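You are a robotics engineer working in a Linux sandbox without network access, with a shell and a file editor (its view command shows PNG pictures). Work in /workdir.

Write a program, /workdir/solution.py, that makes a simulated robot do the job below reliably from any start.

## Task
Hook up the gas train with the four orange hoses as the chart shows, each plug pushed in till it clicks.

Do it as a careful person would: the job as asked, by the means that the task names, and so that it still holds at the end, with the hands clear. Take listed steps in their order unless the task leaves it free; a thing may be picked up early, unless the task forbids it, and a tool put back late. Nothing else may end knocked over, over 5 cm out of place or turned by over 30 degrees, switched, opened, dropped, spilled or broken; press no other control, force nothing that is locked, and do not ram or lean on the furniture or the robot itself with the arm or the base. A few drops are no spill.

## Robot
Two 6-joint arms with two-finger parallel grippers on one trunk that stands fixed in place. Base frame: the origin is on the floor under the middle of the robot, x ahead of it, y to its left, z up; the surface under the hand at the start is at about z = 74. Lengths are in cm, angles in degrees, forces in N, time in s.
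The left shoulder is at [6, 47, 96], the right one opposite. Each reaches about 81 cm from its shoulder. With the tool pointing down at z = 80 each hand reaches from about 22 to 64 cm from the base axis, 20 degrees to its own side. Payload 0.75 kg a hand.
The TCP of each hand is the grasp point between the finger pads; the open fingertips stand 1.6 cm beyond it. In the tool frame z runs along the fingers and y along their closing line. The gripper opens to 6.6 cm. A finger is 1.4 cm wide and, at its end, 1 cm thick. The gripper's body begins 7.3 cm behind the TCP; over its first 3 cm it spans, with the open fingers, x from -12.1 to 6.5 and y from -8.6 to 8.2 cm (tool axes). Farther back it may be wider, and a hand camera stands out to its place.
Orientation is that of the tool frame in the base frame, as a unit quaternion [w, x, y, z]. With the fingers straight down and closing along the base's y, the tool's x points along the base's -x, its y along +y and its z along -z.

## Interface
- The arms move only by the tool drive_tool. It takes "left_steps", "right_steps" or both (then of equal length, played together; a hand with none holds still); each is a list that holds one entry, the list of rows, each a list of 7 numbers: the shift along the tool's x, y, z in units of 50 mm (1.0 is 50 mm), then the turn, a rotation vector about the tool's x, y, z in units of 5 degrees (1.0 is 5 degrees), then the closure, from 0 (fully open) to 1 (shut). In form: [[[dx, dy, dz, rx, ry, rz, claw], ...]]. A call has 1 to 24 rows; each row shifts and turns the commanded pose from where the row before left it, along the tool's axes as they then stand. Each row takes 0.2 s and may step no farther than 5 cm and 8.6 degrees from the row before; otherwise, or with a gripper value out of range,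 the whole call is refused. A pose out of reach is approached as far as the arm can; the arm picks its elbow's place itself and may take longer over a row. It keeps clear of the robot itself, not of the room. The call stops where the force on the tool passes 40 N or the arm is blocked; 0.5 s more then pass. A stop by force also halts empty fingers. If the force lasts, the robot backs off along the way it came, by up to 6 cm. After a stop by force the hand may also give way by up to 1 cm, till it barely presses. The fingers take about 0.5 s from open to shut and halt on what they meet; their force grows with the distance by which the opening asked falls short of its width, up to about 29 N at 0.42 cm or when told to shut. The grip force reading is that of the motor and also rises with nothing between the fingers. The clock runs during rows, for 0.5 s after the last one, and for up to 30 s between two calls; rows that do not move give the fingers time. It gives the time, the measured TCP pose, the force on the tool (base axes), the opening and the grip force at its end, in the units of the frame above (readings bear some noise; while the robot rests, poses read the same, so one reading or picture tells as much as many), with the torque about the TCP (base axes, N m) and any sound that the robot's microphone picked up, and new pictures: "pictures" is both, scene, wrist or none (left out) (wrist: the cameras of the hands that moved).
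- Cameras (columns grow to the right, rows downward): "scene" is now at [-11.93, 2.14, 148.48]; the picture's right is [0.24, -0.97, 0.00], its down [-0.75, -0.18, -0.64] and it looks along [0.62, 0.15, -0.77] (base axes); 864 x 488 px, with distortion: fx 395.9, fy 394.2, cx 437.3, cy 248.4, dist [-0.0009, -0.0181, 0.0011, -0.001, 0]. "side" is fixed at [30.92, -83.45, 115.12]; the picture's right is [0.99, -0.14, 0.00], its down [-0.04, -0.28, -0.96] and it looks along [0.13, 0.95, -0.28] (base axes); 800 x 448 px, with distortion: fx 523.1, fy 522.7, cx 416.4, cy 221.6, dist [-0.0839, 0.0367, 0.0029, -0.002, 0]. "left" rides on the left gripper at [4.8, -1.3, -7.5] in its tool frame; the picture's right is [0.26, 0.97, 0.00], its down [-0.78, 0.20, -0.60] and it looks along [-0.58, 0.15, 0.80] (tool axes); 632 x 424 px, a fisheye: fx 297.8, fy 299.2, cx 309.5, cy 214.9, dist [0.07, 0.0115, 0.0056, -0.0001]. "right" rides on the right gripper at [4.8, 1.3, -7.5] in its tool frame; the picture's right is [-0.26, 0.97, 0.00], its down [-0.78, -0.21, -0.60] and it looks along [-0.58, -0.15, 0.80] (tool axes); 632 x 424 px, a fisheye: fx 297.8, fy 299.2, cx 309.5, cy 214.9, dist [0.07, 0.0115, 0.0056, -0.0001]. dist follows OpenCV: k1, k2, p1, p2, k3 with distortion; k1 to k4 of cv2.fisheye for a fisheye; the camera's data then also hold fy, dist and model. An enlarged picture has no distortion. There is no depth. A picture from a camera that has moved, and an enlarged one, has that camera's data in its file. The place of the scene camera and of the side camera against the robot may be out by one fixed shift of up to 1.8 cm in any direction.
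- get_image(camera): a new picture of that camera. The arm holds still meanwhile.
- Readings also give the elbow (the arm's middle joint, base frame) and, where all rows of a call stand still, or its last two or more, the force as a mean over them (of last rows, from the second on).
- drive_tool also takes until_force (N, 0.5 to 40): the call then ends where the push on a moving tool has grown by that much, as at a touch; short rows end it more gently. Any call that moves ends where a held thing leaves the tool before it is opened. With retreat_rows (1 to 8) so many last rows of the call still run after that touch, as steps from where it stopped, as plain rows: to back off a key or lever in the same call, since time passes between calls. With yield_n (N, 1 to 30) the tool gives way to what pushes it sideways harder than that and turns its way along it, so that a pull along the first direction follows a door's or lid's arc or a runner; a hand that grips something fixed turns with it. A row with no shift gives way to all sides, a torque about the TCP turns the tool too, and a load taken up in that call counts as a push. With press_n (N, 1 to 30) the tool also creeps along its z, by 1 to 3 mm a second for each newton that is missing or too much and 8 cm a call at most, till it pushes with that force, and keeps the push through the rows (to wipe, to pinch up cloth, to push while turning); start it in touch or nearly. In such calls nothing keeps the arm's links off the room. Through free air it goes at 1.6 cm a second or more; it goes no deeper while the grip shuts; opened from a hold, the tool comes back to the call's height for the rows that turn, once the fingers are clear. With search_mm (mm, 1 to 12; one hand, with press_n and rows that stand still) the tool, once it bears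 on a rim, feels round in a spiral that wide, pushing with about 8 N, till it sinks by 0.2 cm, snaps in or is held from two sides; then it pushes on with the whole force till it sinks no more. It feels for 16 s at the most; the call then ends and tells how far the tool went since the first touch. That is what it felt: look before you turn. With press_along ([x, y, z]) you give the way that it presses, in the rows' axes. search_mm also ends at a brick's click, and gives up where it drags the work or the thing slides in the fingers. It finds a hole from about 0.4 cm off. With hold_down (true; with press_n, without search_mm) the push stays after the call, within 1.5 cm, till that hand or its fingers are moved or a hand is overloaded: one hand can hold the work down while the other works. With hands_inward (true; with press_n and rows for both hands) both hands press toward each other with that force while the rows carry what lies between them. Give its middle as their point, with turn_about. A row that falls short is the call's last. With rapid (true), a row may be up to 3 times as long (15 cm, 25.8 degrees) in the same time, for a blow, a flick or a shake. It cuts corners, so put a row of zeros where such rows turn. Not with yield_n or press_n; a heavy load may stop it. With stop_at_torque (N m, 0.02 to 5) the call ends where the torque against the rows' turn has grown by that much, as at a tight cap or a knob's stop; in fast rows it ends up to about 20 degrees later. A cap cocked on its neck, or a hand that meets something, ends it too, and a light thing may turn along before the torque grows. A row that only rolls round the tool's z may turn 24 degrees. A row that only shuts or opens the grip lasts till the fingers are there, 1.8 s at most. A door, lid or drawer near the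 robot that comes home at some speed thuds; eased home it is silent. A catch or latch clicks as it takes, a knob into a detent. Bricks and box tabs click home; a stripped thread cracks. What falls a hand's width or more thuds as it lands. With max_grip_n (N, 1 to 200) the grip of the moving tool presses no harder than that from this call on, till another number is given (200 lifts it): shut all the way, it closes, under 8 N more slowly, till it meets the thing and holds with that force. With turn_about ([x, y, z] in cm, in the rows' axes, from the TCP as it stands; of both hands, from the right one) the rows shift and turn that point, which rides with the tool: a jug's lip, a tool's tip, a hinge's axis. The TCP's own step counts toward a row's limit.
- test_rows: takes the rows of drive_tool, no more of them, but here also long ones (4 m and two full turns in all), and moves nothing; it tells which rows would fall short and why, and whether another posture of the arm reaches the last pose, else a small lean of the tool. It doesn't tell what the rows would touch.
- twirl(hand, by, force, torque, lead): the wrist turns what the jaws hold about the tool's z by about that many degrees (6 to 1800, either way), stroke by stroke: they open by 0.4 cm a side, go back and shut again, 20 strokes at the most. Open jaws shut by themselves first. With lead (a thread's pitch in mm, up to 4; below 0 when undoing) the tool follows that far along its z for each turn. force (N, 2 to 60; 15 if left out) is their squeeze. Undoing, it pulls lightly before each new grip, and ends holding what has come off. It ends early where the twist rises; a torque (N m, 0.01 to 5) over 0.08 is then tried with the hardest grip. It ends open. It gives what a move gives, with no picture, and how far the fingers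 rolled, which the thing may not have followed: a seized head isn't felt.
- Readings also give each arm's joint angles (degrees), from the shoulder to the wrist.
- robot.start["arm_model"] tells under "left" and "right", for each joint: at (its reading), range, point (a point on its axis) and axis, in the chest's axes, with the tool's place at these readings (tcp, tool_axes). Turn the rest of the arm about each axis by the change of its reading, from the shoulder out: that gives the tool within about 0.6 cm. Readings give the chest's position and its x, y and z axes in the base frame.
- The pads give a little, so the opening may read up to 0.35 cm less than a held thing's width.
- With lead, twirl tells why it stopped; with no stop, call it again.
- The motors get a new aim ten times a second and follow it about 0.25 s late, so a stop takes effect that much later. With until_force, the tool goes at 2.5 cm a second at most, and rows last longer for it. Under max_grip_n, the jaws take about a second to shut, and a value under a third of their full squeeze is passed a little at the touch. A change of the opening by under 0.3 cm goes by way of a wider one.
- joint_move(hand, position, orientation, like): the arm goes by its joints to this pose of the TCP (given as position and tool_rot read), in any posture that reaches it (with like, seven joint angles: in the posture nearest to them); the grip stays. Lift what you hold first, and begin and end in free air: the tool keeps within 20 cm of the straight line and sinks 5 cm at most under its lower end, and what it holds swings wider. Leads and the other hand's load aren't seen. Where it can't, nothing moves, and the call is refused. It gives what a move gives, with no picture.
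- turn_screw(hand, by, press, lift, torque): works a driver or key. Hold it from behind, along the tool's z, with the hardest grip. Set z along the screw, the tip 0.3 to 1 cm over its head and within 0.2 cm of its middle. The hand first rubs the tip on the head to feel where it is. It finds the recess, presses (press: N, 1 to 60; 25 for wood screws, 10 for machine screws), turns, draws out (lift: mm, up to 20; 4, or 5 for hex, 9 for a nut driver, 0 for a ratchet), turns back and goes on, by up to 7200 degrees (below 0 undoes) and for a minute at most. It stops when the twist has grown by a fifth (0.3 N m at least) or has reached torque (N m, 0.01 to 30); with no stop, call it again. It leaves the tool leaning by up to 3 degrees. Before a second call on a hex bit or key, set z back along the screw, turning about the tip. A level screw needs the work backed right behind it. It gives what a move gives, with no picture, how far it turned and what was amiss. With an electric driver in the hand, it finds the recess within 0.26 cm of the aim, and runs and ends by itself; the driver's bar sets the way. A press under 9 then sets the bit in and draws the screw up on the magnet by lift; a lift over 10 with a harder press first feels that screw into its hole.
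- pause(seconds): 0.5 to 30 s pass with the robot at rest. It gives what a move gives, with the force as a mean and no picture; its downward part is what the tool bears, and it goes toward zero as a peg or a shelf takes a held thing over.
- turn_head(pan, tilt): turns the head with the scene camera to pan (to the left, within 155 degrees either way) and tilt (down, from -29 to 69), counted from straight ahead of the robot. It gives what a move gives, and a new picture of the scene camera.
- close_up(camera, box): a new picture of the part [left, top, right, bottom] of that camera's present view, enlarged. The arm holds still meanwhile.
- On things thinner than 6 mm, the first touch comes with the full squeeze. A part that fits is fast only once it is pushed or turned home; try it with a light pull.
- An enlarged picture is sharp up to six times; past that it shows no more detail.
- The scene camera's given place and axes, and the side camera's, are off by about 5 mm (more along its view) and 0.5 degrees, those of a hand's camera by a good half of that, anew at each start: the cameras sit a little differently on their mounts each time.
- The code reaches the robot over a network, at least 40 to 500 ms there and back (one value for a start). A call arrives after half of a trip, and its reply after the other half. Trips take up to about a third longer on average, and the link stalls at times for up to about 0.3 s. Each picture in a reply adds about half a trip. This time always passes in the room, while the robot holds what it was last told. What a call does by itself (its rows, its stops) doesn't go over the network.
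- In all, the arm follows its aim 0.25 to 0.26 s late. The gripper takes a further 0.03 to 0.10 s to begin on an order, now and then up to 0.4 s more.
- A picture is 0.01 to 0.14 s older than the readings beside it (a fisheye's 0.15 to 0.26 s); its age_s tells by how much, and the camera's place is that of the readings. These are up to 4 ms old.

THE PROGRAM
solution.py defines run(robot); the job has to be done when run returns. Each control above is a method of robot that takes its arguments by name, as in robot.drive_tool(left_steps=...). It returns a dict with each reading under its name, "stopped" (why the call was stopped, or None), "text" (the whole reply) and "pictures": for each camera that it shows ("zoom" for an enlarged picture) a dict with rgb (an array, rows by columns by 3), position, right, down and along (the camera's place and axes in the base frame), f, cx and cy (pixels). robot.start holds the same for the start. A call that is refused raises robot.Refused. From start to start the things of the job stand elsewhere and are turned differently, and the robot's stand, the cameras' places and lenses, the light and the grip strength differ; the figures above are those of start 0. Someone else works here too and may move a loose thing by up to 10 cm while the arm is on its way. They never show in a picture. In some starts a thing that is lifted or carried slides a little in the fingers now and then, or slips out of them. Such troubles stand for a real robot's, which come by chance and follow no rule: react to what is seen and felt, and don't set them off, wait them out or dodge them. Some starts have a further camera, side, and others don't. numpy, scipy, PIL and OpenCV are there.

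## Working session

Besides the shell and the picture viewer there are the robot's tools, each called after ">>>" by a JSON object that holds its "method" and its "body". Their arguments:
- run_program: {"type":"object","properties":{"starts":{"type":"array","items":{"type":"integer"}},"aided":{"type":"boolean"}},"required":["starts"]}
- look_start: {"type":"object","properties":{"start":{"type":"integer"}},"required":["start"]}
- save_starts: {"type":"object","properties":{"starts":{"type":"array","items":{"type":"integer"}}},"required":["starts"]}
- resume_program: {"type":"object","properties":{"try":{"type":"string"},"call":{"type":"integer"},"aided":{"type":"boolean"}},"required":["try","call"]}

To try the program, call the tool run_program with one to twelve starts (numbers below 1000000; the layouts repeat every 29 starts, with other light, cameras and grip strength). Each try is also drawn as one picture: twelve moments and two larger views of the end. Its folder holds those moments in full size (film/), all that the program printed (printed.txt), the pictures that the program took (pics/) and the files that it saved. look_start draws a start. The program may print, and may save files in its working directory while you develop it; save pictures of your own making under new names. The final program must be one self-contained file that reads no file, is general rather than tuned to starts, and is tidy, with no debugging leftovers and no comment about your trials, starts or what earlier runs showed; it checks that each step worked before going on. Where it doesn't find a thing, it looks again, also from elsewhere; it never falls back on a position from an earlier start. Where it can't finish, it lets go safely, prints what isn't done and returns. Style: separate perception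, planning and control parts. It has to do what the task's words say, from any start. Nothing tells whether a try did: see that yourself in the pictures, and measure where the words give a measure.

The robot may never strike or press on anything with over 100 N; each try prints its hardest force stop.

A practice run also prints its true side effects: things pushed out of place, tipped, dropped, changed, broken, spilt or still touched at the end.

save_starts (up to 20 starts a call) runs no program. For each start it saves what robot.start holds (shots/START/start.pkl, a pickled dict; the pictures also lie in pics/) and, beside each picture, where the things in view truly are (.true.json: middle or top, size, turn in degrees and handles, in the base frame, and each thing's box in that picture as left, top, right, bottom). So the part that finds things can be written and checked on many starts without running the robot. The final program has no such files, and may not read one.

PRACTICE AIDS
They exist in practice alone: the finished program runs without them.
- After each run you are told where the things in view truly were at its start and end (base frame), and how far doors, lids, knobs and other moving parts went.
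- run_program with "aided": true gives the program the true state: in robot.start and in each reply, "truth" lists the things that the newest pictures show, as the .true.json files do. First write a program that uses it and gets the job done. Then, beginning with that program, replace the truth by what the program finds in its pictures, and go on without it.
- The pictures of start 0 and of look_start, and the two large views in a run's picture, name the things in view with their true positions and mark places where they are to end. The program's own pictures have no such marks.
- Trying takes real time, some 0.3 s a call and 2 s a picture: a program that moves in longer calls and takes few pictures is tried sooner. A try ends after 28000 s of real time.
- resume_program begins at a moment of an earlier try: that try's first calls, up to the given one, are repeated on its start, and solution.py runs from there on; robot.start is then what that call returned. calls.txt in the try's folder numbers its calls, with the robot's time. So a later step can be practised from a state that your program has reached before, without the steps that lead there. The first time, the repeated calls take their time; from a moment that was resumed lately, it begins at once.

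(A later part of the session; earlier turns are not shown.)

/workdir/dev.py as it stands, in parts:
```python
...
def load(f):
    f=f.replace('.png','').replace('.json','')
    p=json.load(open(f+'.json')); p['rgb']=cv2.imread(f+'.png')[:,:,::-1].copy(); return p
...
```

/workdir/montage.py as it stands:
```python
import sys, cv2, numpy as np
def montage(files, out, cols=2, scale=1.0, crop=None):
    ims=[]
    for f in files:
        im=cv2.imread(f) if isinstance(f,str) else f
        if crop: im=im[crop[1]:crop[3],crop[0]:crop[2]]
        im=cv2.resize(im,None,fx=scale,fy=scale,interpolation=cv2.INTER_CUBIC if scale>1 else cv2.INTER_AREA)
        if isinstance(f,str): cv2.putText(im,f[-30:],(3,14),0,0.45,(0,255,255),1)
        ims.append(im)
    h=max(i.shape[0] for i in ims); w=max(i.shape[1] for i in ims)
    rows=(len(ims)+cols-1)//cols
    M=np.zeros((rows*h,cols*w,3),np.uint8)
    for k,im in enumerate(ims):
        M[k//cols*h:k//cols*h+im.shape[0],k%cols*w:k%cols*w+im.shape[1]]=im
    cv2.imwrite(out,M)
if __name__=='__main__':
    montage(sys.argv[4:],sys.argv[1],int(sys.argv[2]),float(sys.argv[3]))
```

```bash
cd /workdir; cat runs/023_start6/printed.txt | cut -c1-230
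```

```text
[  0     0s] == make_link []
[  0     0s] == survey []
[  1     4s]     l [ 28.09  42.73 104.01] F[ 3 -1  2] w6.61 q[ 10 -25 118   1  87  10] | r [ 28.01 -43.01 103.93] F[3 1 2] w6.62 q[  9 -25 119   1  87   9] 
[  3     5s] find_hoses [([[30.6, -30.4], [29.9, 0.7]], 0.05), ([[38.3, -26.1], [37.3, 5.0]], 0.07), ([[44.2, -22.4], [41.0, 8.5]], 0.08), ([[42.2, 23.4], [46.1, -7.4]], 0.06)]
[  3     5s] PLAN (1, 3) right heading 15 arch 132.0 pinch [41.2   2.73 74.37] long 23.5 hd -93 tip 0 lean 10 open 2.6 cpu 4.1
[  3     5s] == pinch_hose []
[  4    17s]     l [38.9   4.85 87.57] F[-5  7  0] w2.6 q[ 55  37  71  -9  67 -34] 
[  5    18s]     l [39.29  4.21 85.49] F[-1 -1  2] w2.6 q[ 55  39  71  -9  64 -34] 
[  6    18s] shift_from (array([-2.69, -1.01,  0.  ]), [array([37.78,  7.89]), array([34.56,  3.99])])
[  7    22s]     l [37.71  2.18 78.2 ] F[-5  7  1] w2.6 q[ 58  48  68 -10  59 -31] 
[  8    22s] snap_to_hose [ 0.44 -0.02  0.  ]
[  9    24s]     l [38.36  1.58 76.98] F[-6  7  1] w2.6 q[ 57  51  66 -10  58 -30] 
[ 10    24s] snap_to_hose [ 0.01 -0.    0.  ]
[ 10    24s] == touch_bench []
[ 11    26s]     l [38.7   1.62 76.3 ] F[-2  2  2] w2.6 q[ 57  52  66 -10  56 -30] 
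[ 12    27s]     l [38.76  1.55 76.07] F[-4  6  6] w2.63 q[ 57  52  66 -10  56 -30] 
[ 13    28s]     l [38.79  1.54 76.06] F[-4  4 12] w2.62 q[ 57  52  66 -10  56 -30] 
[ 14    30s]     l [38.89  1.45 75.85] F[-1 -1  9] w0.57 q[ 57  52  66 -10  55 -30] 
[ 15    32s]     l [38.31  2.35 78.41] F[ 5 -7 -4] w0.57 q[ 57  48  68 -10  59 -30] 
[ 15    32s] == hand_over []
[ 16    37s]     l [ 29.14   7.26 101.84] F[ 3 -5  2] w0.57 q[ 63   2 100 -10  50  20] 
[ 17    38s]     l [ 29.09   7.32 101.8 ] F[ 4 -6  0] w0.57 q[ 63   2 100 -10  50  20] 
[ 17    38s] == catch_plug [15]
[ 18    44s]     r [27.82 -6.14 90.4 ] F[ 0 -4  1] w4.99 q[ 84  25 113 -85  63 120] 
[ 19    45s]     r [29.31 -5.69 89.55] F[-1 -4  3] w4.99 q[ 82  27 112 -87  62 121] 
[ 20    45s] PlugFinder find [38.78 -6.69 86.15] [ 0.22 -0.37 -0.9 ] s0.49 d[-0.44 -2.69  1.15] true [38.1, -6.2, 85.9] yaw -16.0 tilt 24
[ 21    49s]     r [34.34 -6.92 87.99] F[-2 -5  2] w4.99 q[ 76  32 109 -90  62 112] 
[ 22    49s] PlugFinder find [38.31 -6.87 86.15] [ 0.2  -0.38 -0.9 ] s0.60 d[-0.46 -0.17  0.  ] true [38.0, -6.2, 85.9] yaw -16.0 tilt 24
[ 23    52s]     r [37.61 -7.09 86.46] F[-1 -4  2] w4.99 q[ 71  35 106 -93  59 110] 
[ 24    52s] PlugFinder find [38.27 -6.76 86.11] [ 0.22 -0.38 -0.9 ] s0.56 d[-0.04  0.1  -0.04] true [38.0, -6.2, 86.0] yaw -16.0 tilt 24
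[ 25    56s]     r [37.69 -7.01 86.48] F[-2 -4  2] w1.55 q[ 71  35 106 -93  59 110] 
[ 26    56s] PlugFinder find [38.34 -7.09 86.41] [ 0.22 -0.39 -0.89] s0.50 d[-0.07 -0.08  0.32] true [38.1, -6.5, 86.2] yaw -17.0 tilt 24
[ 27    62s]     l [28.75  7.67 93.36] F[0 0 3] w0.57 q[ 63   7 112 -15  32  26] | r [38.38 -4.5  94.84] F[ 0  1 -5] w1.55 q[ 68  21 102 -78  45 107] 
[ 28    63s]     l [28.74  7.68 93.23] F[ 1 -1  2] w3.46 q[ 63   7 113 -15  32  26] 
[ 29    68s]     l [ 28.02  42.93 103.91] F[ 4 -1  1] w3.46 q[ 10 -26 119   1  86  10] 
[ 29    68s] == plug_in [3, 15]
[ 30    70s]     r [50.87 -1.52 95.48] F[-4 -4  0] w1.54 q[ 55  35  77 -67  37  86] 
[ 31    72s]     r [51.77 -1.38 94.71] F[-4 -5  1] w1.54 q[ 54  37  76 -68  35  87] 
[ 32    72s] PortFinder find [52.46 -0.85 89.7 ] [0.04 0.05 1.  ] s0.66 d[-0.77  0.22  0.1 ] 
[ 32    72s] PlugFinder refine [52.47 -1.39 94.49] [-0.02 -0.   -1.  ] s0.71 d[0.09 0.02 0.01] true [52.2, -0.8, 94.5] yaw -21.0 tilt 3
[ 32    72s] sight nose(ahead,left,up) [-0.3  -0.61  2.36] tilt [2. 2.] held [ 0.03  0.2  -0.29] [-0.  0.]
[ 33    75s]     r [52.23 -0.9  93.71] F[-4 -8  0] w1.54 q[ 55  39  72 -64  38  82] 
[ 34    78s]     r [51.95 -0.51 93.47] F[-4 -6  1] w1.54 q[ 55  40  72 -64  38  82] 
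[ 35    78s] PortFinder refine [52.4  -0.76 89.74] [0.04 0.05 1.  ] s0.67 d[-0.06  0.09  0.04] 
[ 35    78s] PlugFinder refine [52.58 -0.5  93.28] [-0.02 -0.04 -1.  ] s0.62 d[-0.07  0.03  0.04] true [52.4, 0.1, 93.3] yaw -21.0 tilt 1
[ 35    78s] sight nose(ahead,left,up) [0.12 0.07 1.15] tilt [ 1. -0.] held [-0.03  0.15 -0.33] [1. 1.]
[ 36    81s]     r [51.81 -0.59 93.2 ] F[-2 -4  1] w1.54 q[ 55  40  72 -65  38  82] 
[ 37    81s] PortFinder refine [52.41 -0.73 89.72] [0.04 0.05 1.  ] s0.65 d[ 0.01  0.03 -0.02] 
[ 37    81s] PlugFinder refine [52.41 -0.55 92.97] [-0.01 -0.05 -1.  ] s0.63 d[-0.03  0.03 -0.04] true [52.2, 0.0, 93.0] yaw -21.0 tilt 1
[ 37    81s] sight nose(ahead,left,up) [-0.07  0.04  0.85] tilt [ 1. -1.] held [-0.05  0.11 -0.29] [1. 1.]
[ 38    84s]     r [51.91 -0.73 92.84] F[-4 -5  1] w1.54 q[ 55  40  72 -64  38  81] 
[ 39    84s] PortFinder refine [52.44 -0.79 89.61] [0.04 0.05 1.  ] s0.63 d[ 0.02 -0.06 -0.11] 
[ 39    84s] PlugFinder refine [52.55 -0.76 92.53] [-0.03 -0.05 -1.  ] s0.60 d[ 0.04 -0.06 -0.07] true [52.3, -0.1, 92.5] yaw -21.0 tilt 2
[ 39    84s] sight nose(ahead,left,up) [-0.01 -0.11  0.52] tilt [ 1. -0.] held [-0.02  0.18 -0.22] [1. 0.]
[ 40    88s]     r [51.92 -0.63 92.85] F[-2 -2  1] w1.54 q[ 55  40  72 -65  38  82] 
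[ 41    88s] PortFinder refine [52.43 -0.77 89.63] [0.04 0.05 1.  ] s0.62 d[-0.01  0.02  0.02] 
[ 41    88s] PlugFinder refine [52.55 -0.64 92.57] [-0.02 -0.05 -1.  ] s0.60 d[-0.01  0.01  0.03] true [52.4, 0.0, 92.6] yaw -21.0 tilt 1
[ 41    88s] sight nose(ahead,left,up) [ 0.05 -0.04  0.54] tilt [ 1. -1.] held [-0.03  0.17 -0.25] [1. 1.]
[ 42    90s]     r [52.08 -0.56 92.11] F[-2 -5  2] w1.54 q[ 55  41  72 -65  38  82] 
[ 43    91s]     r [52.11 -0.56 92.  ] F[ 0 -2  3] w1.54 q[ 55  41  71 -64  38  81] 
[ 44    91s] PortFinder refine [52.44 -0.76 89.67] [0.05 0.05 1.  ] s0.64 d[0.02 0.01 0.04] 
[ 44    91s] PlugFinder refine [52.71 -0.61 91.77] [-0.02 -0.06 -1.  ] s0.61 d[-0.03 -0.03  0.05] true [52.5, 0.0, 91.8] yaw -21.0 tilt 1
[ 44    91s] sight nose(ahead,left,up) [ 0.25 -0.04 -0.29] tilt [ 2. -1.] held [-0.07  0.19 -0.29] [2. 1.]
[ 45    93s]     r [52.12 -0.57 91.93] F[2 0 3] w1.54 q[ 55  41  72 -64  38  82] 
[ 46    94s]     r [52.12 -0.58 91.72] F[2 1 4] w1.54 q[ 55  42  71 -64  38  82] 
[ 47    96s]     r [52.13 -0.59 91.68] F[3 0 6] w1.54 q[ 55  42  71 -64  38  82] 
[ 48    97s]     r [52.15 -0.59 91.53] F[3 3 9] w1.54 q[ 55  42  71 -64  38  82] 
[ 49    98s]     r [52.14 -0.6  91.45] F[ 5  4 10] w1.54 q[ 55  42  71 -64  38  81] 
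[ 50    99s]     r [52.15 -0.6  91.44] F[ 6  5 11] w1.54 q[ 55  42  71 -64  38  81] 
[ 51   100s]     r [52.14 -0.58 91.15] F[ 4  2 12] w1.54 q[ 55  42  71 -64  38  82] ['heard: snap']
[ 52   102s]     r [52.11 -0.55 91.15] F[1 0 0] w1.54 q[ 55  42  71 -64  38  82] 
[ 53   104s]     r [52.12 -0.6  91.1 ] F[1 3 0] w2.66 q[ 55  42  71 -64  38  82] 
[ 54   106s]     r [46.53 -1.83 93.94] F[ 5  7 -2] w2.66 q[ 60  32  83 -66  41  86] 
[ 55   111s]     r [ 28.25 -42.91 103.89] F[4 3 1] w2.66 q[ 10 -25 119   1  86  10] 
[ 55   111s] == catch_plug [0]
[ 56   115s]     l [32.39 10.1  90.16] F[-1  5  1] w4.98 q[ 74  24 104 -59  64 102] 
[ 57   117s]     l [33.59  9.99 88.81] F[-3  4  1] w4.98 q[ 73  26 104 -61  62 103] 
[ 58   117s] PlugFinder find [43.62 15.65 79.76] [-0.24  0.2  -0.95] s0.63 d[ 1.67  4.2  -1.86] true [43.4, 13.5, 80.4] yaw 89.0 tilt 20
[ 59   122s]     l [40.58 14.41 83.57] F[ 1 -1  2] w4.98 q[ 60  30 107 -68  48 105] 
[ 60   122s] PlugFinder find [44.34 15.38 80.32] [-0.25  0.19 -0.95] s0.62 d[ 0.71 -0.27  0.56] true [43.4, 13.5, 80.4] yaw 89.0 tilt 20
[ 61   125s]     l [43.46 15.51 80.56] F[-2  3  2] w4.98 q[ 56  35 105 -70  45 105] 
[ 62   125s] PlugFinder find [44.53 15.32 80.47] [-0.25  0.2  -0.95] s0.54 d[ 0.19 -0.06  0.15] true [43.4, 13.5, 80.4] yaw 89.0 tilt 20
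[ 63   129s]     l [44.14 15.38 81.07] F[-2  4  3] w4.98 q[ 55  35 103 -69  46 104] 
[ 64   129s] PlugFinder find [44.47 15.2  80.47] [-0.24  0.2  -0.95] s0.51 d[-0.06 -0.12  0.  ] true [43.4, 13.5, 80.4] yaw 89.0 tilt 20
[ 65   133s]     l [44.2  15.28 81.07] F[-2  2  2] w1.55 q[ 55  35 103 -70  46 104] 
[ 66   133s] PlugFinder find [44.4  15.73 80.59] [-0.17  0.25 -0.95] s0.42 d[-0.3   0.32  0.15] true [43.4, 14.1, 80.6] yaw 89.0 tilt 22
[ 66   133s] == plug_in [1, 0]
[ 67   139s]     l [51.02 10.61 96.03] F[-5  5  0] w1.55 q[ 52  27  88 -65  44  94] 
[ 68   141s]     l [52.16 10.62 95.04] F[-3  4  1] w1.55 q[ 50  28  87 -66  42  95] 
[ 69   141s] PortFinder find [53.   13.25 89.41] [0.07 0.11 0.99] s0.74 d[-0.28  2.32 -0.19] 
[ 69   141s] PlugFinder refine [52.56 10.94 94.5 ] [-0.08 -0.02 -1.  ] s0.65 d[ 0.1  0.  -0. ] true [51.3, 9.2, 94.7] yaw 90.0 tilt 4
[ 69   141s] sight nose(ahead,left,up) [-0.89 -2.6   2.38] tilt [-0.  5.] held [-0.21 -0.35 -0.01] [ 0. -2.]
[ 70   145s]     l [53.09 13.12 92.7 ] F[ 5 -6 -2] w1.55 q[ 47  28  94 -75  35 107] 
[ 71   147s]     l [52.68 13.38 93.59] F[-5  4  0] w1.55 q[ 47  26  96 -75  35 108] 
[ 72   147s] PortFinder refine [53.39 13.54 89.38] [0.09 0.1  0.99] s0.37 d[ 0.39  0.29 -0.03] 
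[ 72   147s] PlugFinder refine [53.03 13.62 92.97] [-0.06 -0.11 -0.99] s0.62 d[-0.05 -0.03 -0.06] true [51.7, 11.8, 93.0] yaw 90.0 tilt 2
[ 72   147s] sight nose(ahead,left,up) [-0.61 -0.32  1.13] tilt [ 2. -1.] held [-0.26 -0.33  0.06] [ 1. -2.]
[ 73   150s]     l [53.35 13.64 92.9 ] F[-4  5  0] w1.55 q[ 46  27  95 -75  35 108] 
[ 74   150s] PortFinder refine [53.45 13.58 89.72] [0.08 0.1  0.99] s0.64 d[0.06 0.04 0.34] 
[ 74   150s] PlugFinder refine [53.69 13.91 92.31] [-0.06 -0.1  -0.99] s0.58 d[-0.01  0.02  0.04] true [52.4, 12.1, 92.3] yaw 91.0 tilt 2
[ 74   150s] sight nose(ahead,left,up) [0.08 0.06 0.23] tilt [ 1. -0.] held [-0.27 -0.34  0.02] [ 1. -2.]
[ 75   154s]     l [53.34 13.59 93.06] F[-3  3  0] w1.54 q[ 46  27  95 -76  35 109] 
[ 76   154s] PortFinder refine [53.45 13.6  89.72] [0.07 0.1  0.99] s0.66 d[0.   0.02 0.01] 
[ 76   154s] PlugFinder refine [53.71 13.89 92.46] [-0.06 -0.11 -0.99] s0.59 d[ 0.02  0.03 -0.02] true [52.4, 12.0, 92.5] yaw 91.0 tilt 2
[ 76   154s] sight nose(ahead,left,up) [ 0.09 -0.01  0.36] tilt [ 1. -1.] held [-0.24 -0.37  0.03] [ 1. -2.]
[ 77   157s]     l [53.06 13.68 93.26] F[-3  3  1] w1.54 q[ 46  27  95 -76  35 109] 
[ 78   157s] PortFinder refine [53.44 13.57 89.74] [0.07 0.1  0.99] s0.68 d[-0.02 -0.02  0.01] 
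[ 78   157s] PlugFinder refine [53.43 13.94 92.71] [-0.06 -0.11 -0.99] s0.59 d[ 0.01 -0.04  0.05] true [52.1, 12.1, 92.7] yaw 91.0 tilt 2
[ 78   157s] sight nose(ahead,left,up) [-0.18  0.03  0.59] tilt [ 1. -1.] held [-0.24 -0.33 -0.02] [ 1. -2.]
[ 79   161s]     l [53.39 13.45 93.15] F[-5  5  0] w1.54 q[ 46  27  94 -75  35 108] 
[ 80   161s] PortFinder refine [53.39 13.55 89.7 ] [0.07 0.11 0.99] s0.66 d[-0.05 -0.03 -0.04] 
[ 80   161s] PlugFinder refine [53.71 13.71 92.55] [-0.06 -0.11 -0.99] s0.60 d[-0.06  0.01 -0.05] true [52.4, 11.9, 92.6] yaw 91.0 tilt 2
[ 80   161s] sight nose(ahead,left,up) [ 0.14 -0.15  0.47] tilt [ 1. -0.] held [-0.29 -0.34  0.04] [ 1. -2.]
[ 81   165s]     l [53.14 13.75 93.16] F[-4  4  0] w1.54 q[ 46  27  95 -75  35 108] 
[ 82   165s] PortFinder refine [53.44 13.59 89.73] [0.07 0.1  0.99] s0.67 d[0.05 0.05 0.03] 
[ 82   165s] PlugFinder refine [53.5  14.02 92.61] [-0.06 -0.11 -0.99] s0.58 d[0.05 0.01 0.06] true [52.2, 12.2, 92.6] yaw 91.0 tilt 2
[ 82   165s] sight nose(ahead,left,up) [-0.12  0.1   0.51] tilt [ 1. -1.] held [-0.25 -0.34 -0.02] [ 1. -1.]
[ 83   168s]     l [53.3  13.59 93.07] F[-4  4  0] w1.54 q[ 46  27  95 -75  35 108] 
[ 84   168s] PortFinder refine [53.43 13.58 89.72] [0.07 0.1  0.99] s0.67 d[-0.01 -0.01 -0.01] 
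[ 84   168s] PlugFinder refine [53.66 13.89 92.51] [-0.06 -0.12 -0.99] s0.59 d[ 0.    0.03 -0.01] true [52.4, 12.0, 92.6] yaw 91.0 tilt 2
[ 84   168s] sight nose(ahead,left,up) [ 0.06 -0.01  0.42] tilt [ 1. -1.] held [-0.24 -0.37 -0.02] [ 1. -1.]
[ 85   170s]     l [53.37 13.6  92.47] F[-3  2  2] w1.54 q[ 46  28  94 -76  35 108] 
[ 86   172s]     l [53.4  13.61 92.38] F[-1  2  1] w1.54 q[ 46  28  94 -75  35 108] 
[ 87   172s] PortFinder refine [53.5  13.64 89.7 ] [0.08 0.1  0.99] s0.64 d[ 0.07  0.06 -0.02] 
[ 87   172s] PlugFinder refine [53.72 13.9  91.84] [-0.08 -0.11 -0.99] s0.61 d[-0.04 -0.01  0.02] true [52.5, 12.0, 91.9] yaw 92.0 tilt 1
[ 87   172s] sight nose(ahead,left,up) [ 0.04  0.02 -0.23] tilt [-0. -1.] held [-0.28 -0.35 -0.03] [-0. -1.]
[ 88   174s]     l [53.41 13.63 92.25] F[0 1 3] w1.54 q[ 46  28  94 -75  35 108] 
[ 89   175s]     l [53.42 13.64 92.17] F[-1  0  5] w1.54 q[ 46  28  94 -75  35 108] 
[ 90   176s]     l [53.43 13.62 91.97] F[ 1 -1  5] w1.54 q[ 46  28  94 -75  35 108] 
[ 91   177s]     l [53.36 13.69 91.84] F[0 1 7] w1.57 q[ 46  28  95 -75  34 108] 
[ 92   178s]     l [53.35 13.69 91.83] F[ 4 -1  9] w1.57 q[ 46  28  95 -75  34 108] 
[ 93   180s]     l [53.35 13.68 91.76] F[ 3 -2 11] w1.57 q[ 46  28  95 -75  34 108] 
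[ 94   181s]     l [53.35 13.69 91.71] F[ 2  0 12] w1.57 q[ 46  28  95 -74  34 108] 
[ 95   183s]     l [53.15 13.67 91.39] F[ 10  -9 -15] w1.56 q[ 46  29  94 -73  34 106] ['heard: snap']
[ 96   184s]     l [53.15 13.69 91.41] F[ 4 -5 -9] w1.56 q[ 46  29  95 -74  34 107] 
[ 97   187s]     l [53.03 13.72 91.53] F[-1  2 -9] w1.56 q[ 46  28  95 -75  34 108] 
[ 98   187s] PortFinder refine [54.03 13.74 89.37] [0.11 0.1  0.99] s0.53 d[ 0.53  0.1  -0.33] 
[ 98   187s] PlugFinder refine [53.48 13.97 90.97] [ 0.1  -0.13 -0.99] s0.50 d[ 0.1  -0.05  0.  ] true [52.3, 12.1, 91.0] yaw 96.0 tilt 8
[ 98   187s] sight nose(ahead,left,up) [-0.21 -0.01 -0.8 ] tilt [12. -2.] held [-0.14 -0.31 -0.02] [11.  0.]
[ 99   190s]     l [53.04 13.73 91.59] F[ -2   1 -12] w1.52 q[ 46  28  95 -74  34 108] 
[100   190s] PortFinder refine [53.57 13.75 89.6 ] [0.16 0.13 0.98] s0.53 d[-0.46  0.01  0.24] 
[100   190s] PlugFinder refine [53.46 13.95 91.01] [ 0.16 -0.12 -0.98] s0.54 d[-0.03 -0.02 -0.01] true [52.3, 12.1, 91.1] yaw 97.0 tilt 8
[100   190s] sight nose(ahead,left,up) [ 0.43  0.04 -0.89] tilt [18.  0.] held [-0.17 -0.29 -0.  ] [15. -1.]
[101   194s]     l [53.05 13.72 91.72] F[  6  -8 -17] w1.52 q[ 46  28  95 -75  34 108] 
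[102   194s] PortFinder refine [53.48 13.75 89.7 ] [0.07 0.11 0.99] s0.62 d[-0.09 -0.    0.09] 
[102   194s] PlugFinder refine [53.5  14.   91.17] [ 0.06 -0.13 -0.99] s0.59 d[0.02 0.05 0.02] true [52.3, 12.1, 91.2] yaw 98.0 tilt 7
[102   194s] sight nose(ahead,left,up) [ 0.22  0.03 -0.89] tilt [ 7. -1.] held [-0.15 -0.34 -0.04] [9. 0.]
[103   197s]     l [53.91 14.19 97.32] F[-3  2  1] w1.51 q[ 45  23  95 -75  35 108] ['heard: pop']
[104   197s] PortFinder refine [53.88 13.27 89.81] [0.03 0.14 0.99] s0.06 d[ 0.4  -0.48  0.12] 
setback: the red port of the trap was not found
```

```bash
cd /workdir; ls runs/023_start7 runs/023_start7/pics runs/023_start1/pics; cat runs/023_start7/printed.txt | cut -c1-300; tail -22 runs/023_start1/printed.txt | cut -c1-230
```

```text
runs/023_start1/pics:
000_left.json
000_left.png
000_right.json
000_right.png
000_scene.json
000_scene.png
000_side.json
000_side.png
002_scene.json
002_scene.png
003_zoom.json
003_zoom.png
007_right.json
007_right.png
009_right.json
009_right.png
012_right.json
012_right.png
025_zoom.json
025_zoom.png
027_zoom.json
027_zoom.png
030_zoom.json
030_zoom.png
033_zoom.json
033_zoom.png
041_zoom.json
041_zoom.png

runs/023_start7:
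calls.txt
film
film.png
pics
printed.txt
solution.py

runs/023_start7/pics:
000_left.json
000_left.png
000_right.json
000_right.png
000_scene.json
000_scene.png
000_side.json
000_side.png
002_scene.json
002_scene.png
003_zoom.json
003_zoom.png
007_right.json
007_right.png
[  0     0s] == make_link []
[  0     0s] == survey []
[  1     4s]     l [ 28.08  42.81 104.14] F[ 3 -2  3] w6.57 q[ 10 -25 118   0  87  10] | r [ 28.19 -42.78 103.93] F[4 1 3] w6.59 q[ 10 -25 118   1  87  10] 
[  3     5s] find_hoses [([[30.8, -13.4], [36.4, 17.0]], 0.04), ([[41.8, -16.8], [23.4, 8.1]], 0.27), ([[39.8, -6.8], [38.7, 24.0]], 0.05), ([[46.7, -6.1], [44.4, 24.8]], 0.05)]
[  3     5s] PLAN (4, 5) left heading -10 arch -132.0 pinch [31.42 -8.   74.37] long 23.5 hd 93 tip 0 lean 0 open 2.8 cpu 4.1
[  3     5s] == pinch_hose []
[  4    17s]     r [ 31.5  -10.06  87.69] F[-4 -7 -1] w2.81 q[ 55  25  91   0  64 -37] 
[  5    18s]     r [31.74 -9.52 85.7 ] F[1 1 2] w2.81 q[ 56  27  92   0  60 -37] 
[  6    18s] shift_from (array([-1.13, -2.06,  0.  ]), [array([38.62, -8.82])])
setback: the hose is no longer where it lay
[ 15    30s]     r [ 41.62 -15.93  78.46] F[ 0  0 -4] w0.51 q[ 41  39  86   0  57 -62] 
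[ 15    30s] == hand_over []
[ 16    35s]     r [ 29.88  -7.84 100.88] F[4 5 1] w0.51 q[ 61   3 100  -8  50  14] 
[ 17    36s]     r [ 29.1   -7.52 101.81] F[3 5 0] w0.51 q[ 63   2 101 -10  49  19] 
[ 17    36s] == catch_plug [-10]
[ 18    42s]     l [27.74  5.29 90.1 ] F[-1  4  2] w5.01 q[ 85  29 107 -80  68 119] 
[ 19    43s]     l [29.13  5.   89.41] F[-1  4  2] w5.01 q[ 83  30 107 -83  66 120] 
[ 20    43s] PlugFinder find [38.6   1.71 84.29] [ 0.18  0.24 -0.95] s0.50 d[-0.57 -2.29 -0.71] true [39.2, 4.2, 84.6] yaw 28.0 tilt 21
[ 21    47s]     l [34.1   1.86 86.19] F[-1  5  2] w5.01 q[ 78  40  95 -86  64 115] 
[ 22    47s] PlugFinder find [38.31  2.13 84.52] [ 0.19  0.27 -0.94] s0.47 d[-0.3   0.43  0.24] true [39.7, 3.7, 84.6] yaw 27.0 tilt 21
[ 23    50s]     l [37.59  2.05 84.85] F[-2  4  1] w5.01 q[ 74  44  92 -88  62 113] 
[ 24    50s] PlugFinder find [38.06  2.47 84.6 ] [ 0.21  0.27 -0.94] s0.49 d[-0.25  0.34  0.07] true [39.3, 4.0, 84.6] yaw 28.0 tilt 21
[ 25    53s]     l [37.63  1.96 84.74] F[-2  4  2] w1.55 q[ 74  44  92 -88  62 113] 
[ 26    53s] PlugFinder find [38.33  1.76 84.43] [ 0.22  0.25 -0.94] s0.36 d[-0.03 -0.2   0.08] true [39.5, 3.4, 84.5] yaw 28.0 tilt 21
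[ 27    57s]     l [38.51  4.01 95.27] F[ 1 -3 -3] w1.55 q[ 69  24  98 -75  50 106] | r [28.78 -7.78 93.35] F[1 0 2] w0.51 q[ 63   6 113 -15  32  26] 
[ 28    59s]     r [28.75 -7.84 93.13] F[-1 -1  2] w3.52 q[ 63   7 113 -14  32  26] 
[ 29    63s]     r [ 27.98 -42.72 103.78] F[2 1 0] w3.52 q[ 10 -25 119   1  86  10] 
[ 29    63s] == plug_in [4, -10]
[ 30    65s]     l [50.78  2.6  95.81] F[-4  6  1] w1.55 q[ 56  35  75 -64  43  85] 
[ 31    66s]     l [51.63  2.39 94.93] F[-5  7  0] w1.55 q[ 55  37  74 -64  42  84] 
[ 32    66s] PortFinder find None 
setback: the white port of the washer was not found
```

```bash
cd /workdir; rm -f v/a.png; python3 montage.py v/a.png 2 1.0 runs/023_start1/pics/041_zoom.png runs/023_start7/pics/007_right.png; grep -n -i "PortFinder find\|shift_from" runs/023_start1/printed.txt; cat runs/023_start1/pics/041_zoom.json
```

```text
9:[  6    18s] shift_from (array([-1.48, -0.24,  0.  ]), [array([ 42.88, -21.58])])
39:[ 32    66s] PortFinder find None 
{"position": [42.6, 2.75, 94.89], "right": [0.0338, 0.9783, -0.2045], "down": [-0.0466, 0.206, 0.9775], "along": [0.9983, -0.0234, 0.0526], "f": 365.3, "cx": 310.8, "cy": 321.6, "age_s": 0.18}
```

View /workdir/v/a.png

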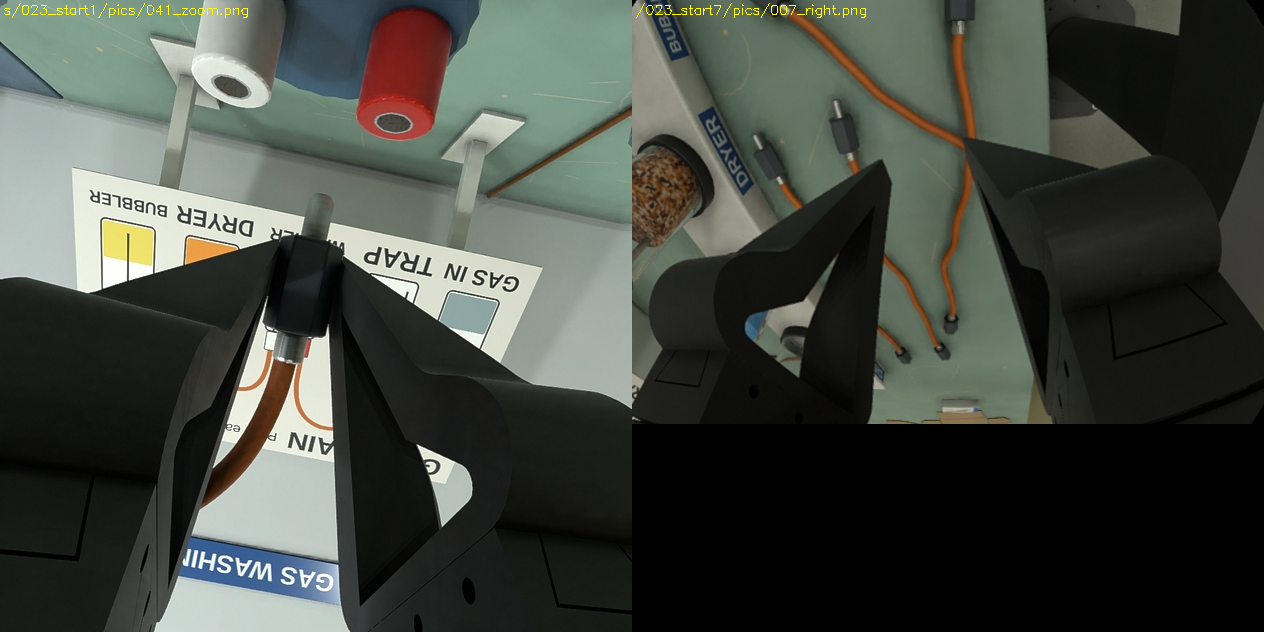

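```bash
cd /workdir; awk '/== plug_in/{n++} n>=3' runs/023_start2/printed.txt | grep -v "PortFinder\|PlugFinder" | cut -c1-150 | head -90; awk '/== plug_in/{n++} n>=3' runs/023_start2/printed.txt | grep "PortFinder\|PlugFinder" | cut -c1-170 | head -24
```

```text
[168   324s] == plug_in [1, -15]
[169   327s]     l [45.66  6.62 95.81] F[-4  5  0] w1.38 q[ 57  23  97 -75  37  96] 
[170   329s]     l [46.47  6.42 94.85] F[-5  4  1] w1.38 q[ 57  25  96 -76  36  96] 
[171   329s] sight nose(ahead,left,up) [ 0.71 -1.32  2.58] tilt [5. 6.] held [ 0.14  0.28 -0.11] [3. 1.]
[172   333s]     l [46.44  7.62 92.69] F[ 4 -6 -3] w1.38 q[ 54  24  99 -72  29  98] 
[173   335s]     l [46.23  7.87 93.57] F[-3  4  0] w1.38 q[ 54  22 100 -72  29  99] 
[174   335s] sight nose(ahead,left,up) [ 0.09 -0.21  1.05] tilt [-1. -1.] held [ 0.11  0.24 -0.08] [3. 1.]
[175   339s]     l [46.15  8.01 93.  ] F[-2  2  2] w1.38 q[ 54  23 101 -73  29  99] 
[176   339s] sight nose(ahead,left,up) [-0.15 -0.09  0.58] tilt [1. 0.] held [ 0.06  0.23 -0.15] [4. 1.]
[177   342s]     l [46.33  8.08 92.8 ] F[-3  4  0] w1.38 q[ 54  23 100 -72  30  98] 
[178   342s] sight nose(ahead,left,up) [0.01 0.06 0.39] tilt [1. 0.] held [ 0.08  0.26 -0.17] [4. 1.]
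[179   345s]     l [46.36  8.12 92.25] F[-4  4  2] w1.38 q[ 54  24 100 -72  30  99] 
[180   346s]     l [46.43  7.99 92.24] F[0 2 1] w1.38 q[ 54  24 100 -72  29  98] 
[181   346s] sight nose(ahead,left,up) [ 0.35  0.05 -0.17] tilt [5. 1.] held [ 0.15  0.27 -0.11] [8. 0.]
[182   349s]     l [46.38  8.12 92.52] F[ 0 -1 -4] w1.38 q[ 54  24  99 -69  30  95] 
[183   350s]     l [46.57  7.91 92.87] F[ 1 -2  1] w1.38 q[ 54  24  99 -72  29  98] 
[184   353s]     l [46.28  8.06 92.87] F[-4  3  0] w1.38 q[ 54  23 100 -72  29  98] 
[185   353s] sight nose(ahead,left,up) [-0.03  0.01  0.43] tilt [2. 0.] held [ 0.04  0.26 -0.13] [5. 0.]
[186   356s]     l [46.47  7.95 92.93] F[-2  5  0] w1.38 q[ 54  23 100 -73  30  99] 
[187   356s] sight nose(ahead,left,up) [ 0.21 -0.04  0.44] tilt [2. 0.] held [ 0.1   0.26 -0.01] [4. 0.]
[188   359s]     l [46.55  7.92 92.23] F[-3  2  2] w1.38 q[ 54  24 100 -73  29  99] 
[189   360s]     l [46.52  7.95 92.18] F[-5  5  4] w1.38 q[ 54  24 100 -72  29  99] 
[190   360s] sight nose(ahead,left,up) [ 0.51  0.05 -0.21] tilt [6. 1.] held [ 0.19  0.23 -0.1 ] [ 9. -0.]
[191   363s]     l [46.5   7.96 91.97] F[-5  3  6] w1.38 q[ 54  24 100 -73  30  99] 
[192   364s]     l [46.5   7.96 91.8 ] F[-2  2  5] w1.38 q[ 54  24 100 -72  29  98] 
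[193   365s]     l [46.51  7.97 91.72] F[-3  2  7] w1.38 q[ 54  25 100 -72  29  98] 
[194   366s]     l [46.52  7.97 91.67] F[-3  0  9] w1.38 q[ 54  25 100 -72  29  99] 
[195   368s]     l [46.49  7.97 91.58] F[-1  2  9] w1.38 q[ 53  25 100 -72  29  99] 
[196   369s]     l [46.49  7.98 91.54] F[ 1  0 10] w1.38 q[ 53  25 100 -72  29  99] 
[197   370s]     l [46.49  7.95 91.42] F[ 3 -3 12] w1.38 q[ 53  25 100 -72  29  99] 
[198   372s]     l [46.47  7.95 91.27] F[  9  -9 -15] w1.38 q[ 53  25  99 -69  29  95] ['heard: snap']
[199   374s]     l [46.48  7.96 91.32] F[ 3 -5 -7] w1.38 q[ 53  25  99 -72  29  98] 
[200   376s]     l [46.5   7.99 92.84] F[-4  4  1] w1.38 q[ 53  23 100 -72  29  98] ['heard: pop']
[201   376s] sight nose(ahead,left,up) [0.22 0.06 0.41] tilt [1. 0.] held [ 0.12  0.2  -0.14] [4. 0.]
[202   380s]     l [46.14  8.09 92.98] F[-4  4  0] w1.38 q[ 54  23 100 -72  30  98] 
[203   380s] sight nose(ahead,left,up) [-0.16  0.02  0.52] tilt [1. 1.] held [ 0.07  0.27 -0.11] [4. 0.]
[204   383s]     l [46.2   8.01 92.31] F[-1  2  3] w1.38 q[ 54  24 100 -73  30  99] 
[205   384s]     l [46.22  7.99 92.3 ] F[-2  2  2] w1.38 q[ 54  24 100 -72  30  98] 
[206   384s] sight nose(ahead,left,up) [-0.45 -0.06 -0.14] tilt [-9. -0.] held [ 0.09  0.23 -0.08] [-5.  2.]
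[207   387s]     l [46.16  8.14 92.51] F[-1  0 -4] w1.38 q[ 54  23 100 -69  30  95] 
[208   388s]     l [46.35  7.94 92.86] F[ 2 -2  0] w1.38 q[ 54  23 100 -72  30  98] 
[209   390s]     l [46.07  8.05 93.04] F[-3  3  0] w1.38 q[ 54  22 101 -72  29  99] 
[210   390s] sight nose(ahead,left,up) [-0.21 -0.06  0.59] tilt [1. 0.] held [ 0.12  0.25 -0.15] [3. 1.]
[211   394s]     l [46.33  8.05 92.92] F[-3  3  1] w1.38 q[ 54  23 100 -72  30  98] 
[212   394s] sight nose(ahead,left,up) [0.01 0.04 0.48] tilt [1. 1.] held [ 0.08  0.23 -0.1 ] [4. 0.]
[213   397s]     l [46.36  7.96 92.25] F[-1  2  2] w1.38 q[ 54  24 100 -73  29  99] 
[214   398s]     l [46.45  8.   92.18] F[-1  2  3] w1.38 q[ 54  24 100 -72  29  98] 
[215   398s] sight nose(ahead,left,up) [-0.07  0.01 -0.25] tilt [-6.  0.] held [ 0.18  0.26 -0.08] [-3.  1.]
[216   400s]     l [46.48  7.98 92.01] F[-1  0  3] w1.38 q[ 54  24 100 -72  29  98] 
[217   402s]     l [46.47  7.97 91.93] F[0 0 5] w1.38 q[ 54  24 100 -72  29  98] 
[218   403s]     l [46.45  7.97 91.8 ] F[ 2 -3  6] w1.38 q[ 54  24 100 -72  29  99] 
[219   404s]     l [46.46  7.98 91.74] F[ 4 -2  6] w1.38 q[ 54  24 100 -72  29  98] 
[220   405s]     l [46.47  7.97 91.65] F[ 2 -3  9] w1.38 q[ 54  25 100 -72  29  99] 
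[221   406s]     l [46.46  7.97 91.6 ] F[ 4 -3 10] w1.38 q[ 54  25 100 -72  29  98] 
[222   408s]     l [46.47  7.99 91.38] F[ 6 -5  8] w1.38 q[ 54  25  99 -72  29  98] 
[223   410s]     l [46.45  7.97 91.47] F[ 11 -13 -12] w1.38 q[ 53  25  99 -69  29  95] 
[224   411s]     l [46.44  8.   91.46] F[ 6 -8 -7] w1.38 q[ 53  25 100 -72  29  98] 
[225   414s]     l [46.32  8.11 92.79] F[-4  4  0] w1.38 q[ 54  23 100 -72  30  98] 
[226   414s] sight nose(ahead,left,up) [0.04 0.08 0.36] tilt [1. 0.] held [ 0.1   0.25 -0.14] [4. 1.]
[227   417s]     l [46.64  7.92 93.06] F[-3  3  1] w1.38 q[ 53  23  99 -72  29  98] 
[228   417s] sight nose(ahead,left,up) [0.48 0.03 0.61] tilt [-1. -0.] held [ 0.15  0.21 -0.15] [4. 1.]
[229   421s]     l [46.44  7.99 92.96] F[-4  5  0] w1.38 q[ 54  23 100 -72  30  98] 
[230   421s] sight nose(ahead,left,up) [0.19 0.01 0.57] tilt [2. 0.] held [ 0.07  0.24 -0.17] [5. 1.]
[231   424s]     l [46.52  7.88 92.83] F[-4  5  0] w1.38 q[ 54  24 100 -72  30  98] 
[232   424s] sight nose(ahead,left,up) [ 0.27 -0.07  0.42] tilt [2. 0.] held [ 0.06  0.23 -0.15] [5. 0.]
[233   428s]     l [46.65  7.94 92.94] F[-3  3  1] w1.38 q[ 54  24  99 -72  30  98] 
[234   428s] sight nose(ahead,left,up) [0.4  0.   0.54] tilt [2. 0.] held [ 0.07  0.27 -0.13] [5. 1.]
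[235   431s]     l [46.57  8.   92.91] F[-4  5  1] w1.38 q[ 54  23 100 -72  30  98] 
[236   431s] sight nose(ahead,left,up) [0.3  0.04 0.5 ] tilt [1. 0.] held [ 0.08  0.26 -0.13] [4. 1.]
[237   434s]     l [46.62  8.02 92.29] F[-3  3  2] w1.38 q[ 53  24  99 -72  30  98] 
[238   435s]     l [46.67  7.98 92.31] F[-3  4  3] w1.38 q[ 53  24  99 -72  30  98] 
[239   435s] sight nose(ahead,left,up) [ 0.15  0.08 -0.12] tilt [-6.  1.] held [ 0.16  0.26 -0.07] [-3.  1.]
[240   438s]     l [46.65  8.15 92.54] F[ 1  0 -4] w1.38 q[ 53  24  99 -70  30  96] 
[241   439s]     l [46.81  7.97 92.84] F[0 0 1] w1.38 q[ 53  24  99 -72  30  98] 
[242   441s]     l [46.49  7.95 92.94] F[-3  5 -1] w1.38 q[ 54  23 100 -72  30  98] 
[243   441s] sight nose(ahead,left,up) [ 0.24 -0.01  0.55] tilt [2. 1.] held [ 0.03  0.25 -0.18] [6. 0.]
[244   445s]     l [46.02  8.17 92.91] F[-4  3  0] w1.38 q[ 54  23 101 -72  30  98] 
[245   445s] sight nose(ahead,left,up) [-0.28  0.06  0.47] tilt [2. 1.] held [ 0.08  0.26 -0.15] [5. 0.]
[246   448s]     l [46.06  8.15 92.3 ] F[-4  4  3] w1.38 q[ 54  23 100 -72  30  98] 
[247   449s]     l [46.13  8.13 92.29] F[-4  4  4] w1.38 q[ 54  24 100 -72  30  98] 
[248   449s] sight nose(ahead,left,up) [-0.04  0.08  0.01] tilt [6. 2.] held [ 0.16  0.25 -0.14] [ 8. -0.]
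[249   452s]     l [46.15  8.22 92.61] F[ 2 -2 -4] w1.38 q[ 54  23 100 -70  30  95] 
[250   453s]     l [46.32  8.05 92.88] F[ 2 -1  1] w1.38 q[ 54  23 100 -72  30  98] 
[251   456s]     l [45.99  8.22 92.85] F[-3  4  1] w1.38 q[ 54  23 101 -72  30  98] 
setback: the plug did not go into the red port of the trap
[171   329s] PortFinder find [46.54  7.26 89.38] [0.08 0.07 0.99] s0.59 d[-1.49  1.49 -0.22] 
[171   329s] PlugFinder refine [47.15  5.96 94.41] [ 0.02  0.02 -1.  ] s0.70 d[ 0.12 -0.09 -0.09] true [47.6, 5.3, 94.7] yaw -140.0 tilt 7
[174   335s] PortFinder refine [46.55  7.38 89.65] [0.06 0.07 1.  ] s0.69 d[0.01 0.12 0.27] 
[174   335s] PlugFinder refine [46.84  7.41 93.09] [-0.08 -0.08 -0.99] s0.64 d[-0.02  0.04 -0.02] true [47.3, 6.8, 93.2] yaw -139.0 tilt 1
[176   339s] PortFinder refine [46.66  7.43 89.6 ] [0.09 0.07 0.99] s0.67 d[ 0.12  0.05 -0.05] 
[176   339s] PlugFinder refine [46.73  7.58 92.59] [-0.07 -0.07 -0.99] s0.63 d[-0.03  0.03  0.07] true [47.2, 7.0, 92.7] yaw -140.0 tilt 1
[178   342s] PortFinder refine [46.67  7.39 89.63] [0.09 0.06 0.99] s0.66 d[ 0.01 -0.03  0.03] 
[178   342s] PlugFinder refine [46.92  7.63 92.4 ] [-0.08 -0.06 -0.99] s0.55 d[ 0.01 -0.03  0.02] true [47.4, 7.0, 92.5] yaw -139.0 tilt 2
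[181   346s] PortFinder refine [46.7   7.41 89.57] [0.1  0.06 0.99] s0.65 d[ 0.03  0.02 -0.06] 
[181   346s] PlugFinder refine [47.07  7.52 91.76] [-0.01 -0.06 -1.  ] s0.63 d[ 0.05 -0.02 -0.07] true [47.5, 7.0, 91.9] yaw -139.0 tilt 2
[185   353s] PortFinder refine [46.66  7.4  89.62] [0.09 0.06 0.99] s0.66 d[-0.04 -0.    0.05] 
[185   353s] PlugFinder refine [46.83  7.62 92.44] [-0.06 -0.07 -1.  ] s0.61 d[-0.04  0.01 -0.03] true [47.4, 7.0, 92.5] yaw -139.0 tilt 1
[187   356s] PortFinder refine [46.67  7.38 89.56] [0.09 0.06 0.99] s0.66 d[ 0.01 -0.02 -0.06] 
[187   356s] PlugFinder refine [47.06  7.49 92.37] [-0.06 -0.07 -1.  ] s0.61 d[ 0.04 -0.02 -0.13] true [47.6, 6.9, 92.5] yaw -139.0 tilt 1
[190   360s] PortFinder refine [46.76  7.43 89.55] [0.1  0.06 0.99] s0.65 d[ 0.08  0.04 -0.01] 
[190   360s] PlugFinder refine [47.21  7.5  91.69] [ 0.01 -0.07 -1.  ] s0.61 d[0.11 0.01 0.08] true [47.6, 6.9, 91.8] yaw -139.0 tilt 2
[201   376s] PortFinder refine [46.68  7.41 89.63] [0.09 0.06 0.99] s0.67 d[-0.07 -0.02  0.08] 
[201   376s] PlugFinder refine [47.13  7.58 92.4 ] [-0.08 -0.06 -1.  ] s0.56 d[0.05 0.06 0.13] true [47.6, 7.0, 92.5] yaw -139.0 tilt 2
[203   380s] PortFinder refine [46.66  7.39 89.61] [0.09 0.06 0.99] s0.67 d[-0.02 -0.02 -0.02] 
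[203   380s] PlugFinder refine [46.71  7.63 92.52] [-0.06 -0.06 -1.  ] s0.58 d[-0.06 -0.05 -0.02] true [47.3, 7.1, 92.6] yaw -139.0 tilt 2
[206   384s] PortFinder refine [46.7   7.45 89.58] [0.1  0.06 0.99] s0.56 d[ 0.04  0.05 -0.03] 
[206   384s] PlugFinder refine [46.81  7.56 91.8 ] [-0.24 -0.03 -0.97] s0.64 d[ 0.03  0.03 -0.03] true [47.3, 7.0, 92.0] yaw -139.0 tilt 2
[210   390s] PortFinder refine [46.66  7.41 89.62] [0.09 0.06 0.99] s0.68 d[-0.04 -0.04  0.04] 
[210   390s] PlugFinder refine [46.69  7.59 92.62] [-0.08 -0.06 -0.99] s0.63 d[0.06 0.01 0.03] true [47.2, 7.0, 92.7] yaw -139.0 tilt 1
```

```bash
cd /workdir; cat t_plan.py; python3 - <<'E'
import pickle
s=pickle.load(open('shots/0/start.pkl','rb'))
print(s.keys()); print(s['text'][:300])
E
grep -h "stopped\|short\|allow" runs/0*/printed.txt | cut -c1-400 | sort | uniq -c | sort -rn | head -12
```

```text
from dev import *
for s in map(int,sys.argv[1:]):
    v=View(load(f'runs/007_start{s}/pics/003_zoom')); P=find_ports(v); rack=Rack(P)
    H=BenchMap(v,(12,-52),(rack.x-3.7,52)).find_hoses(); links=list(LINKS)
    print('start',s,P[0])
    while links and H:
        t=time.time(); p=plan_link(rack,links,H)
        if not p: print('  NONE',[h.line[0] for h in H]); break
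        k=p.pinch; lifted,line,plug=plan_handover(rack,p)
        rack.plugged.add(p.first)
        line,dp=hanging_hose(rack.ports[p.first]+3.2*UP,p.arch,90,27); o=[]
        for hand in HANDS:
            f=port_heading(hand,rack,p.second,0.); c=f and catch_heading(hand,rack,dp,p.arch+180,f[1]); o.append(c and (round(f[0]+c[0],1),f[1],c[1]))
        print('  ',p.link,p.hand,p.heading,p.arch,'pinch',k.spot[:2],k.long_end,round(k.heading),k.tip,k.lean,round(k.opening,1),'room %.1f'%rack.clearance(k.pose().world(BODY_POINTS)),'lift',lifted.point,'%.0f %.0f'%(joint_room(k.hand,[lifted]),joint_room(p.hand,[gripping(plug,p.heading).backed(d) for d in (0,12)])),o,'%.1fs'%(time.time()-t))
        rack.plugged.add(p.second); links.remove(p.link); H=[h for h in H if h.plugs[0] not in k.hose.plugs]
dict_keys(['stopped', 'text', 'time', 'left_position', 'left_tool_rot', 'left_wrist_force', 'left_torque', 'left_width', 'left_grip_force', 'left_joint angles', 'left_elbow', 'right_position', 'right_tool_rot', 'right_wrist_force', 'right_torque', 'right_width', 'right_grip_force', 'right_joint angles', 'right_elbow', 'chest position', 'chest axes', 'head pan, tilt', 'pictures', 'arm_model'])
time: 0.0
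left_position: [32.15, 14.91, 105.78]
left_tool_rot: [-0.006, 0.001, 1.0, 0.008]
left_wrist_force: [-0.1, 0.0, 0.6]
left_torque: [0.01, -0.02, 0.01]
left_width: 6.58
left_grip_force: 0.0
left_joint angles: [50.8, 11.6, 0.0, 75.4, 0.0, 94.2, 50.6]
left_elbow: [13.61, 37.64, 124.33]
right_po
      1 {'stopped': None, 'text': 'right hand would fall short: row 1, 2 (row 1: joint 5 at its end (1 is at the shoulder); short by 7.4 cm and 0.0 degrees; no clear posture reaches the last pose from here)', 'right hand would fall short': 'row 1, 2 (row 1: joint 5 at its end (1 is at the shoulder); short by 7.4 cm and 0.0 degrees; no clear posture reaches the last pose from here)', 'pictures': {}}
      1 {'position': array([-11.93,   2.14, 148.48]), 'right': array([ 0.2373, -0.9714,  0.    ]), 'down': array([-0.7495, -0.1831, -0.6362]), 'along': array([ 0.6181,  0.151 , -0.7715]), 'f': 2124.5, 'cx': 245.0, 'cy': 531.4, 'age_s': 0.022, 'rgb': (486, 864, 3)} ['stopped', 'text', '5.37 times; it has an f, cx and cy of its own', 'truth', 'pictures']
      1 {'position': array([-11.93,   2.14, 148.48]), 'right': array([ 0.2373, -0.9714,  0.    ]), 'down': array([-0.7495, -0.1831, -0.6362]), 'along': array([ 0.6181,  0.151 , -0.7715]), 'f': 1906.6, 'cx': -306.9, 'cy': 406.1, 'age_s': 0.032, 'rgb': (486, 864, 3)} ['stopped', 'text', '4.82 times; it has an f, cx and cy of its own', 'truth', 'pictures']
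      1 {'position': array([-11.93,   2.14, 148.48]), 'right': array([ 0.2373, -0.9714,  0.    ]), 'down': array([-0.7495, -0.1831, -0.6362]), 'along': array([ 0.6181,  0.151 , -0.7715]), 'f': 1289.5, 'cx': 10.0, 'cy': 808.6, 'age_s': 0.036, 'rgb': (486, 864, 3)} ['stopped', 'text', '3.26 times; it has an f, cx and cy of its own', 'truth', 'pictures']
      1 {'position': array([ 31.25, -20.01, 110.68]), 'right': array([ 0.253 ,  0.9673, -0.0212]), 'down': array([ 0.7855, -0.1926,  0.5881]), 'along': array([ 0.5648, -0.1654, -0.8085]), 'f': 813.0, 'cx': 110.6, 'cy': 268.8, 'age_s': 0.225, 'rgb': (632, 632, 3)} ['stopped', 'text', '2.73 times; it has an f, cx and cy of its own', 'truth', 'pictures']
      1 {'position': array([ 30.92, -83.45, 115.12]), 'right': array([ 0.9908, -0.1351,  0.    ]), 'down': array([-0.0381, -0.2796, -0.9594]), 'along': array([ 0.1296,  0.9506, -0.2822]), 'f': 2876.0, 'cx': 684.4, 'cy': -542.0, 'age_s': 0.105, 'rgb': (448, 800, 3)} ['stopped', 'text', '5.50 times; it has an f, cx and cy of its own', 'truth', 'pictures']
      1 {'position': array([ 30.92, -83.45, 115.12]), 'right': array([ 0.9908, -0.1351,  0.    ]), 'down': array([-0.0381, -0.2796, -0.9594]), 'along': array([ 0.1296,  0.9506, -0.2822]), 'f': 1069.8, 'cx': -96.1, 'cy': 304.4, 'age_s': 0.081, 'rgb': (448, 800, 3)} ['stopped', 'text', '2.05 times; it has an f, cx and cy of its own', 'truth', 'pictures']
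      1 {'position': array([ 30.92, -83.45, 115.12]), 'right': array([ 0.9908, -0.1351,  0.    ]), 'down': array([-0.0381, -0.2796, -0.9594]), 'along': array([ 0.1296,  0.9506, -0.2822]), 'f': 1047.3, 'cx': 208.9, 'cy': 84.6, 'age_s': 0.062, 'rgb': (448, 800, 3)} ['stopped', 'text', '2.00 times; it has an f, cx and cy of its own', 'truth', 'pictures']
      1 {'position': array([ 27.36,  13.58, 113.27]), 'right': array([-0.2529,  0.9674,  0.0177]), 'down': array([0.7836, 0.194 , 0.5903]), 'along': array([ 0.5676,  0.1631, -0.807 ]), 'f': 974.9, 'cx': 495.5, 'cy': 261.2, 'age_s': 0.183, 'rgb': (632, 632, 3)} ['stopped', 'text', '3.27 times; it has an f, cx and cy of its own', 'truth', 'pictures']
      1 {'position': array([ 27.36,  13.58, 113.27]), 'right': array([-0.2529,  0.9674,  0.0177]), 'down': array([0.7836, 0.194 , 0.5903]), 'along': array([ 0.5676,  0.1631, -0.807 ]), 'f': 2029.5, 'cx': 418.7, 'cy': 698.0, 'age_s': 0.213, 'rgb': (632, 632, 3)} ['stopped', 'text', '6.81 times; it has an f, cx and cy of its own', 'truth', 'pictures']
      1 stopped in row 2 (right hand): it sank and bears again, or is held from two sides; the commanded pose is now the measured one
      1 right joints allow a turn about the tool's z of: [60.0, -290.0]
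```

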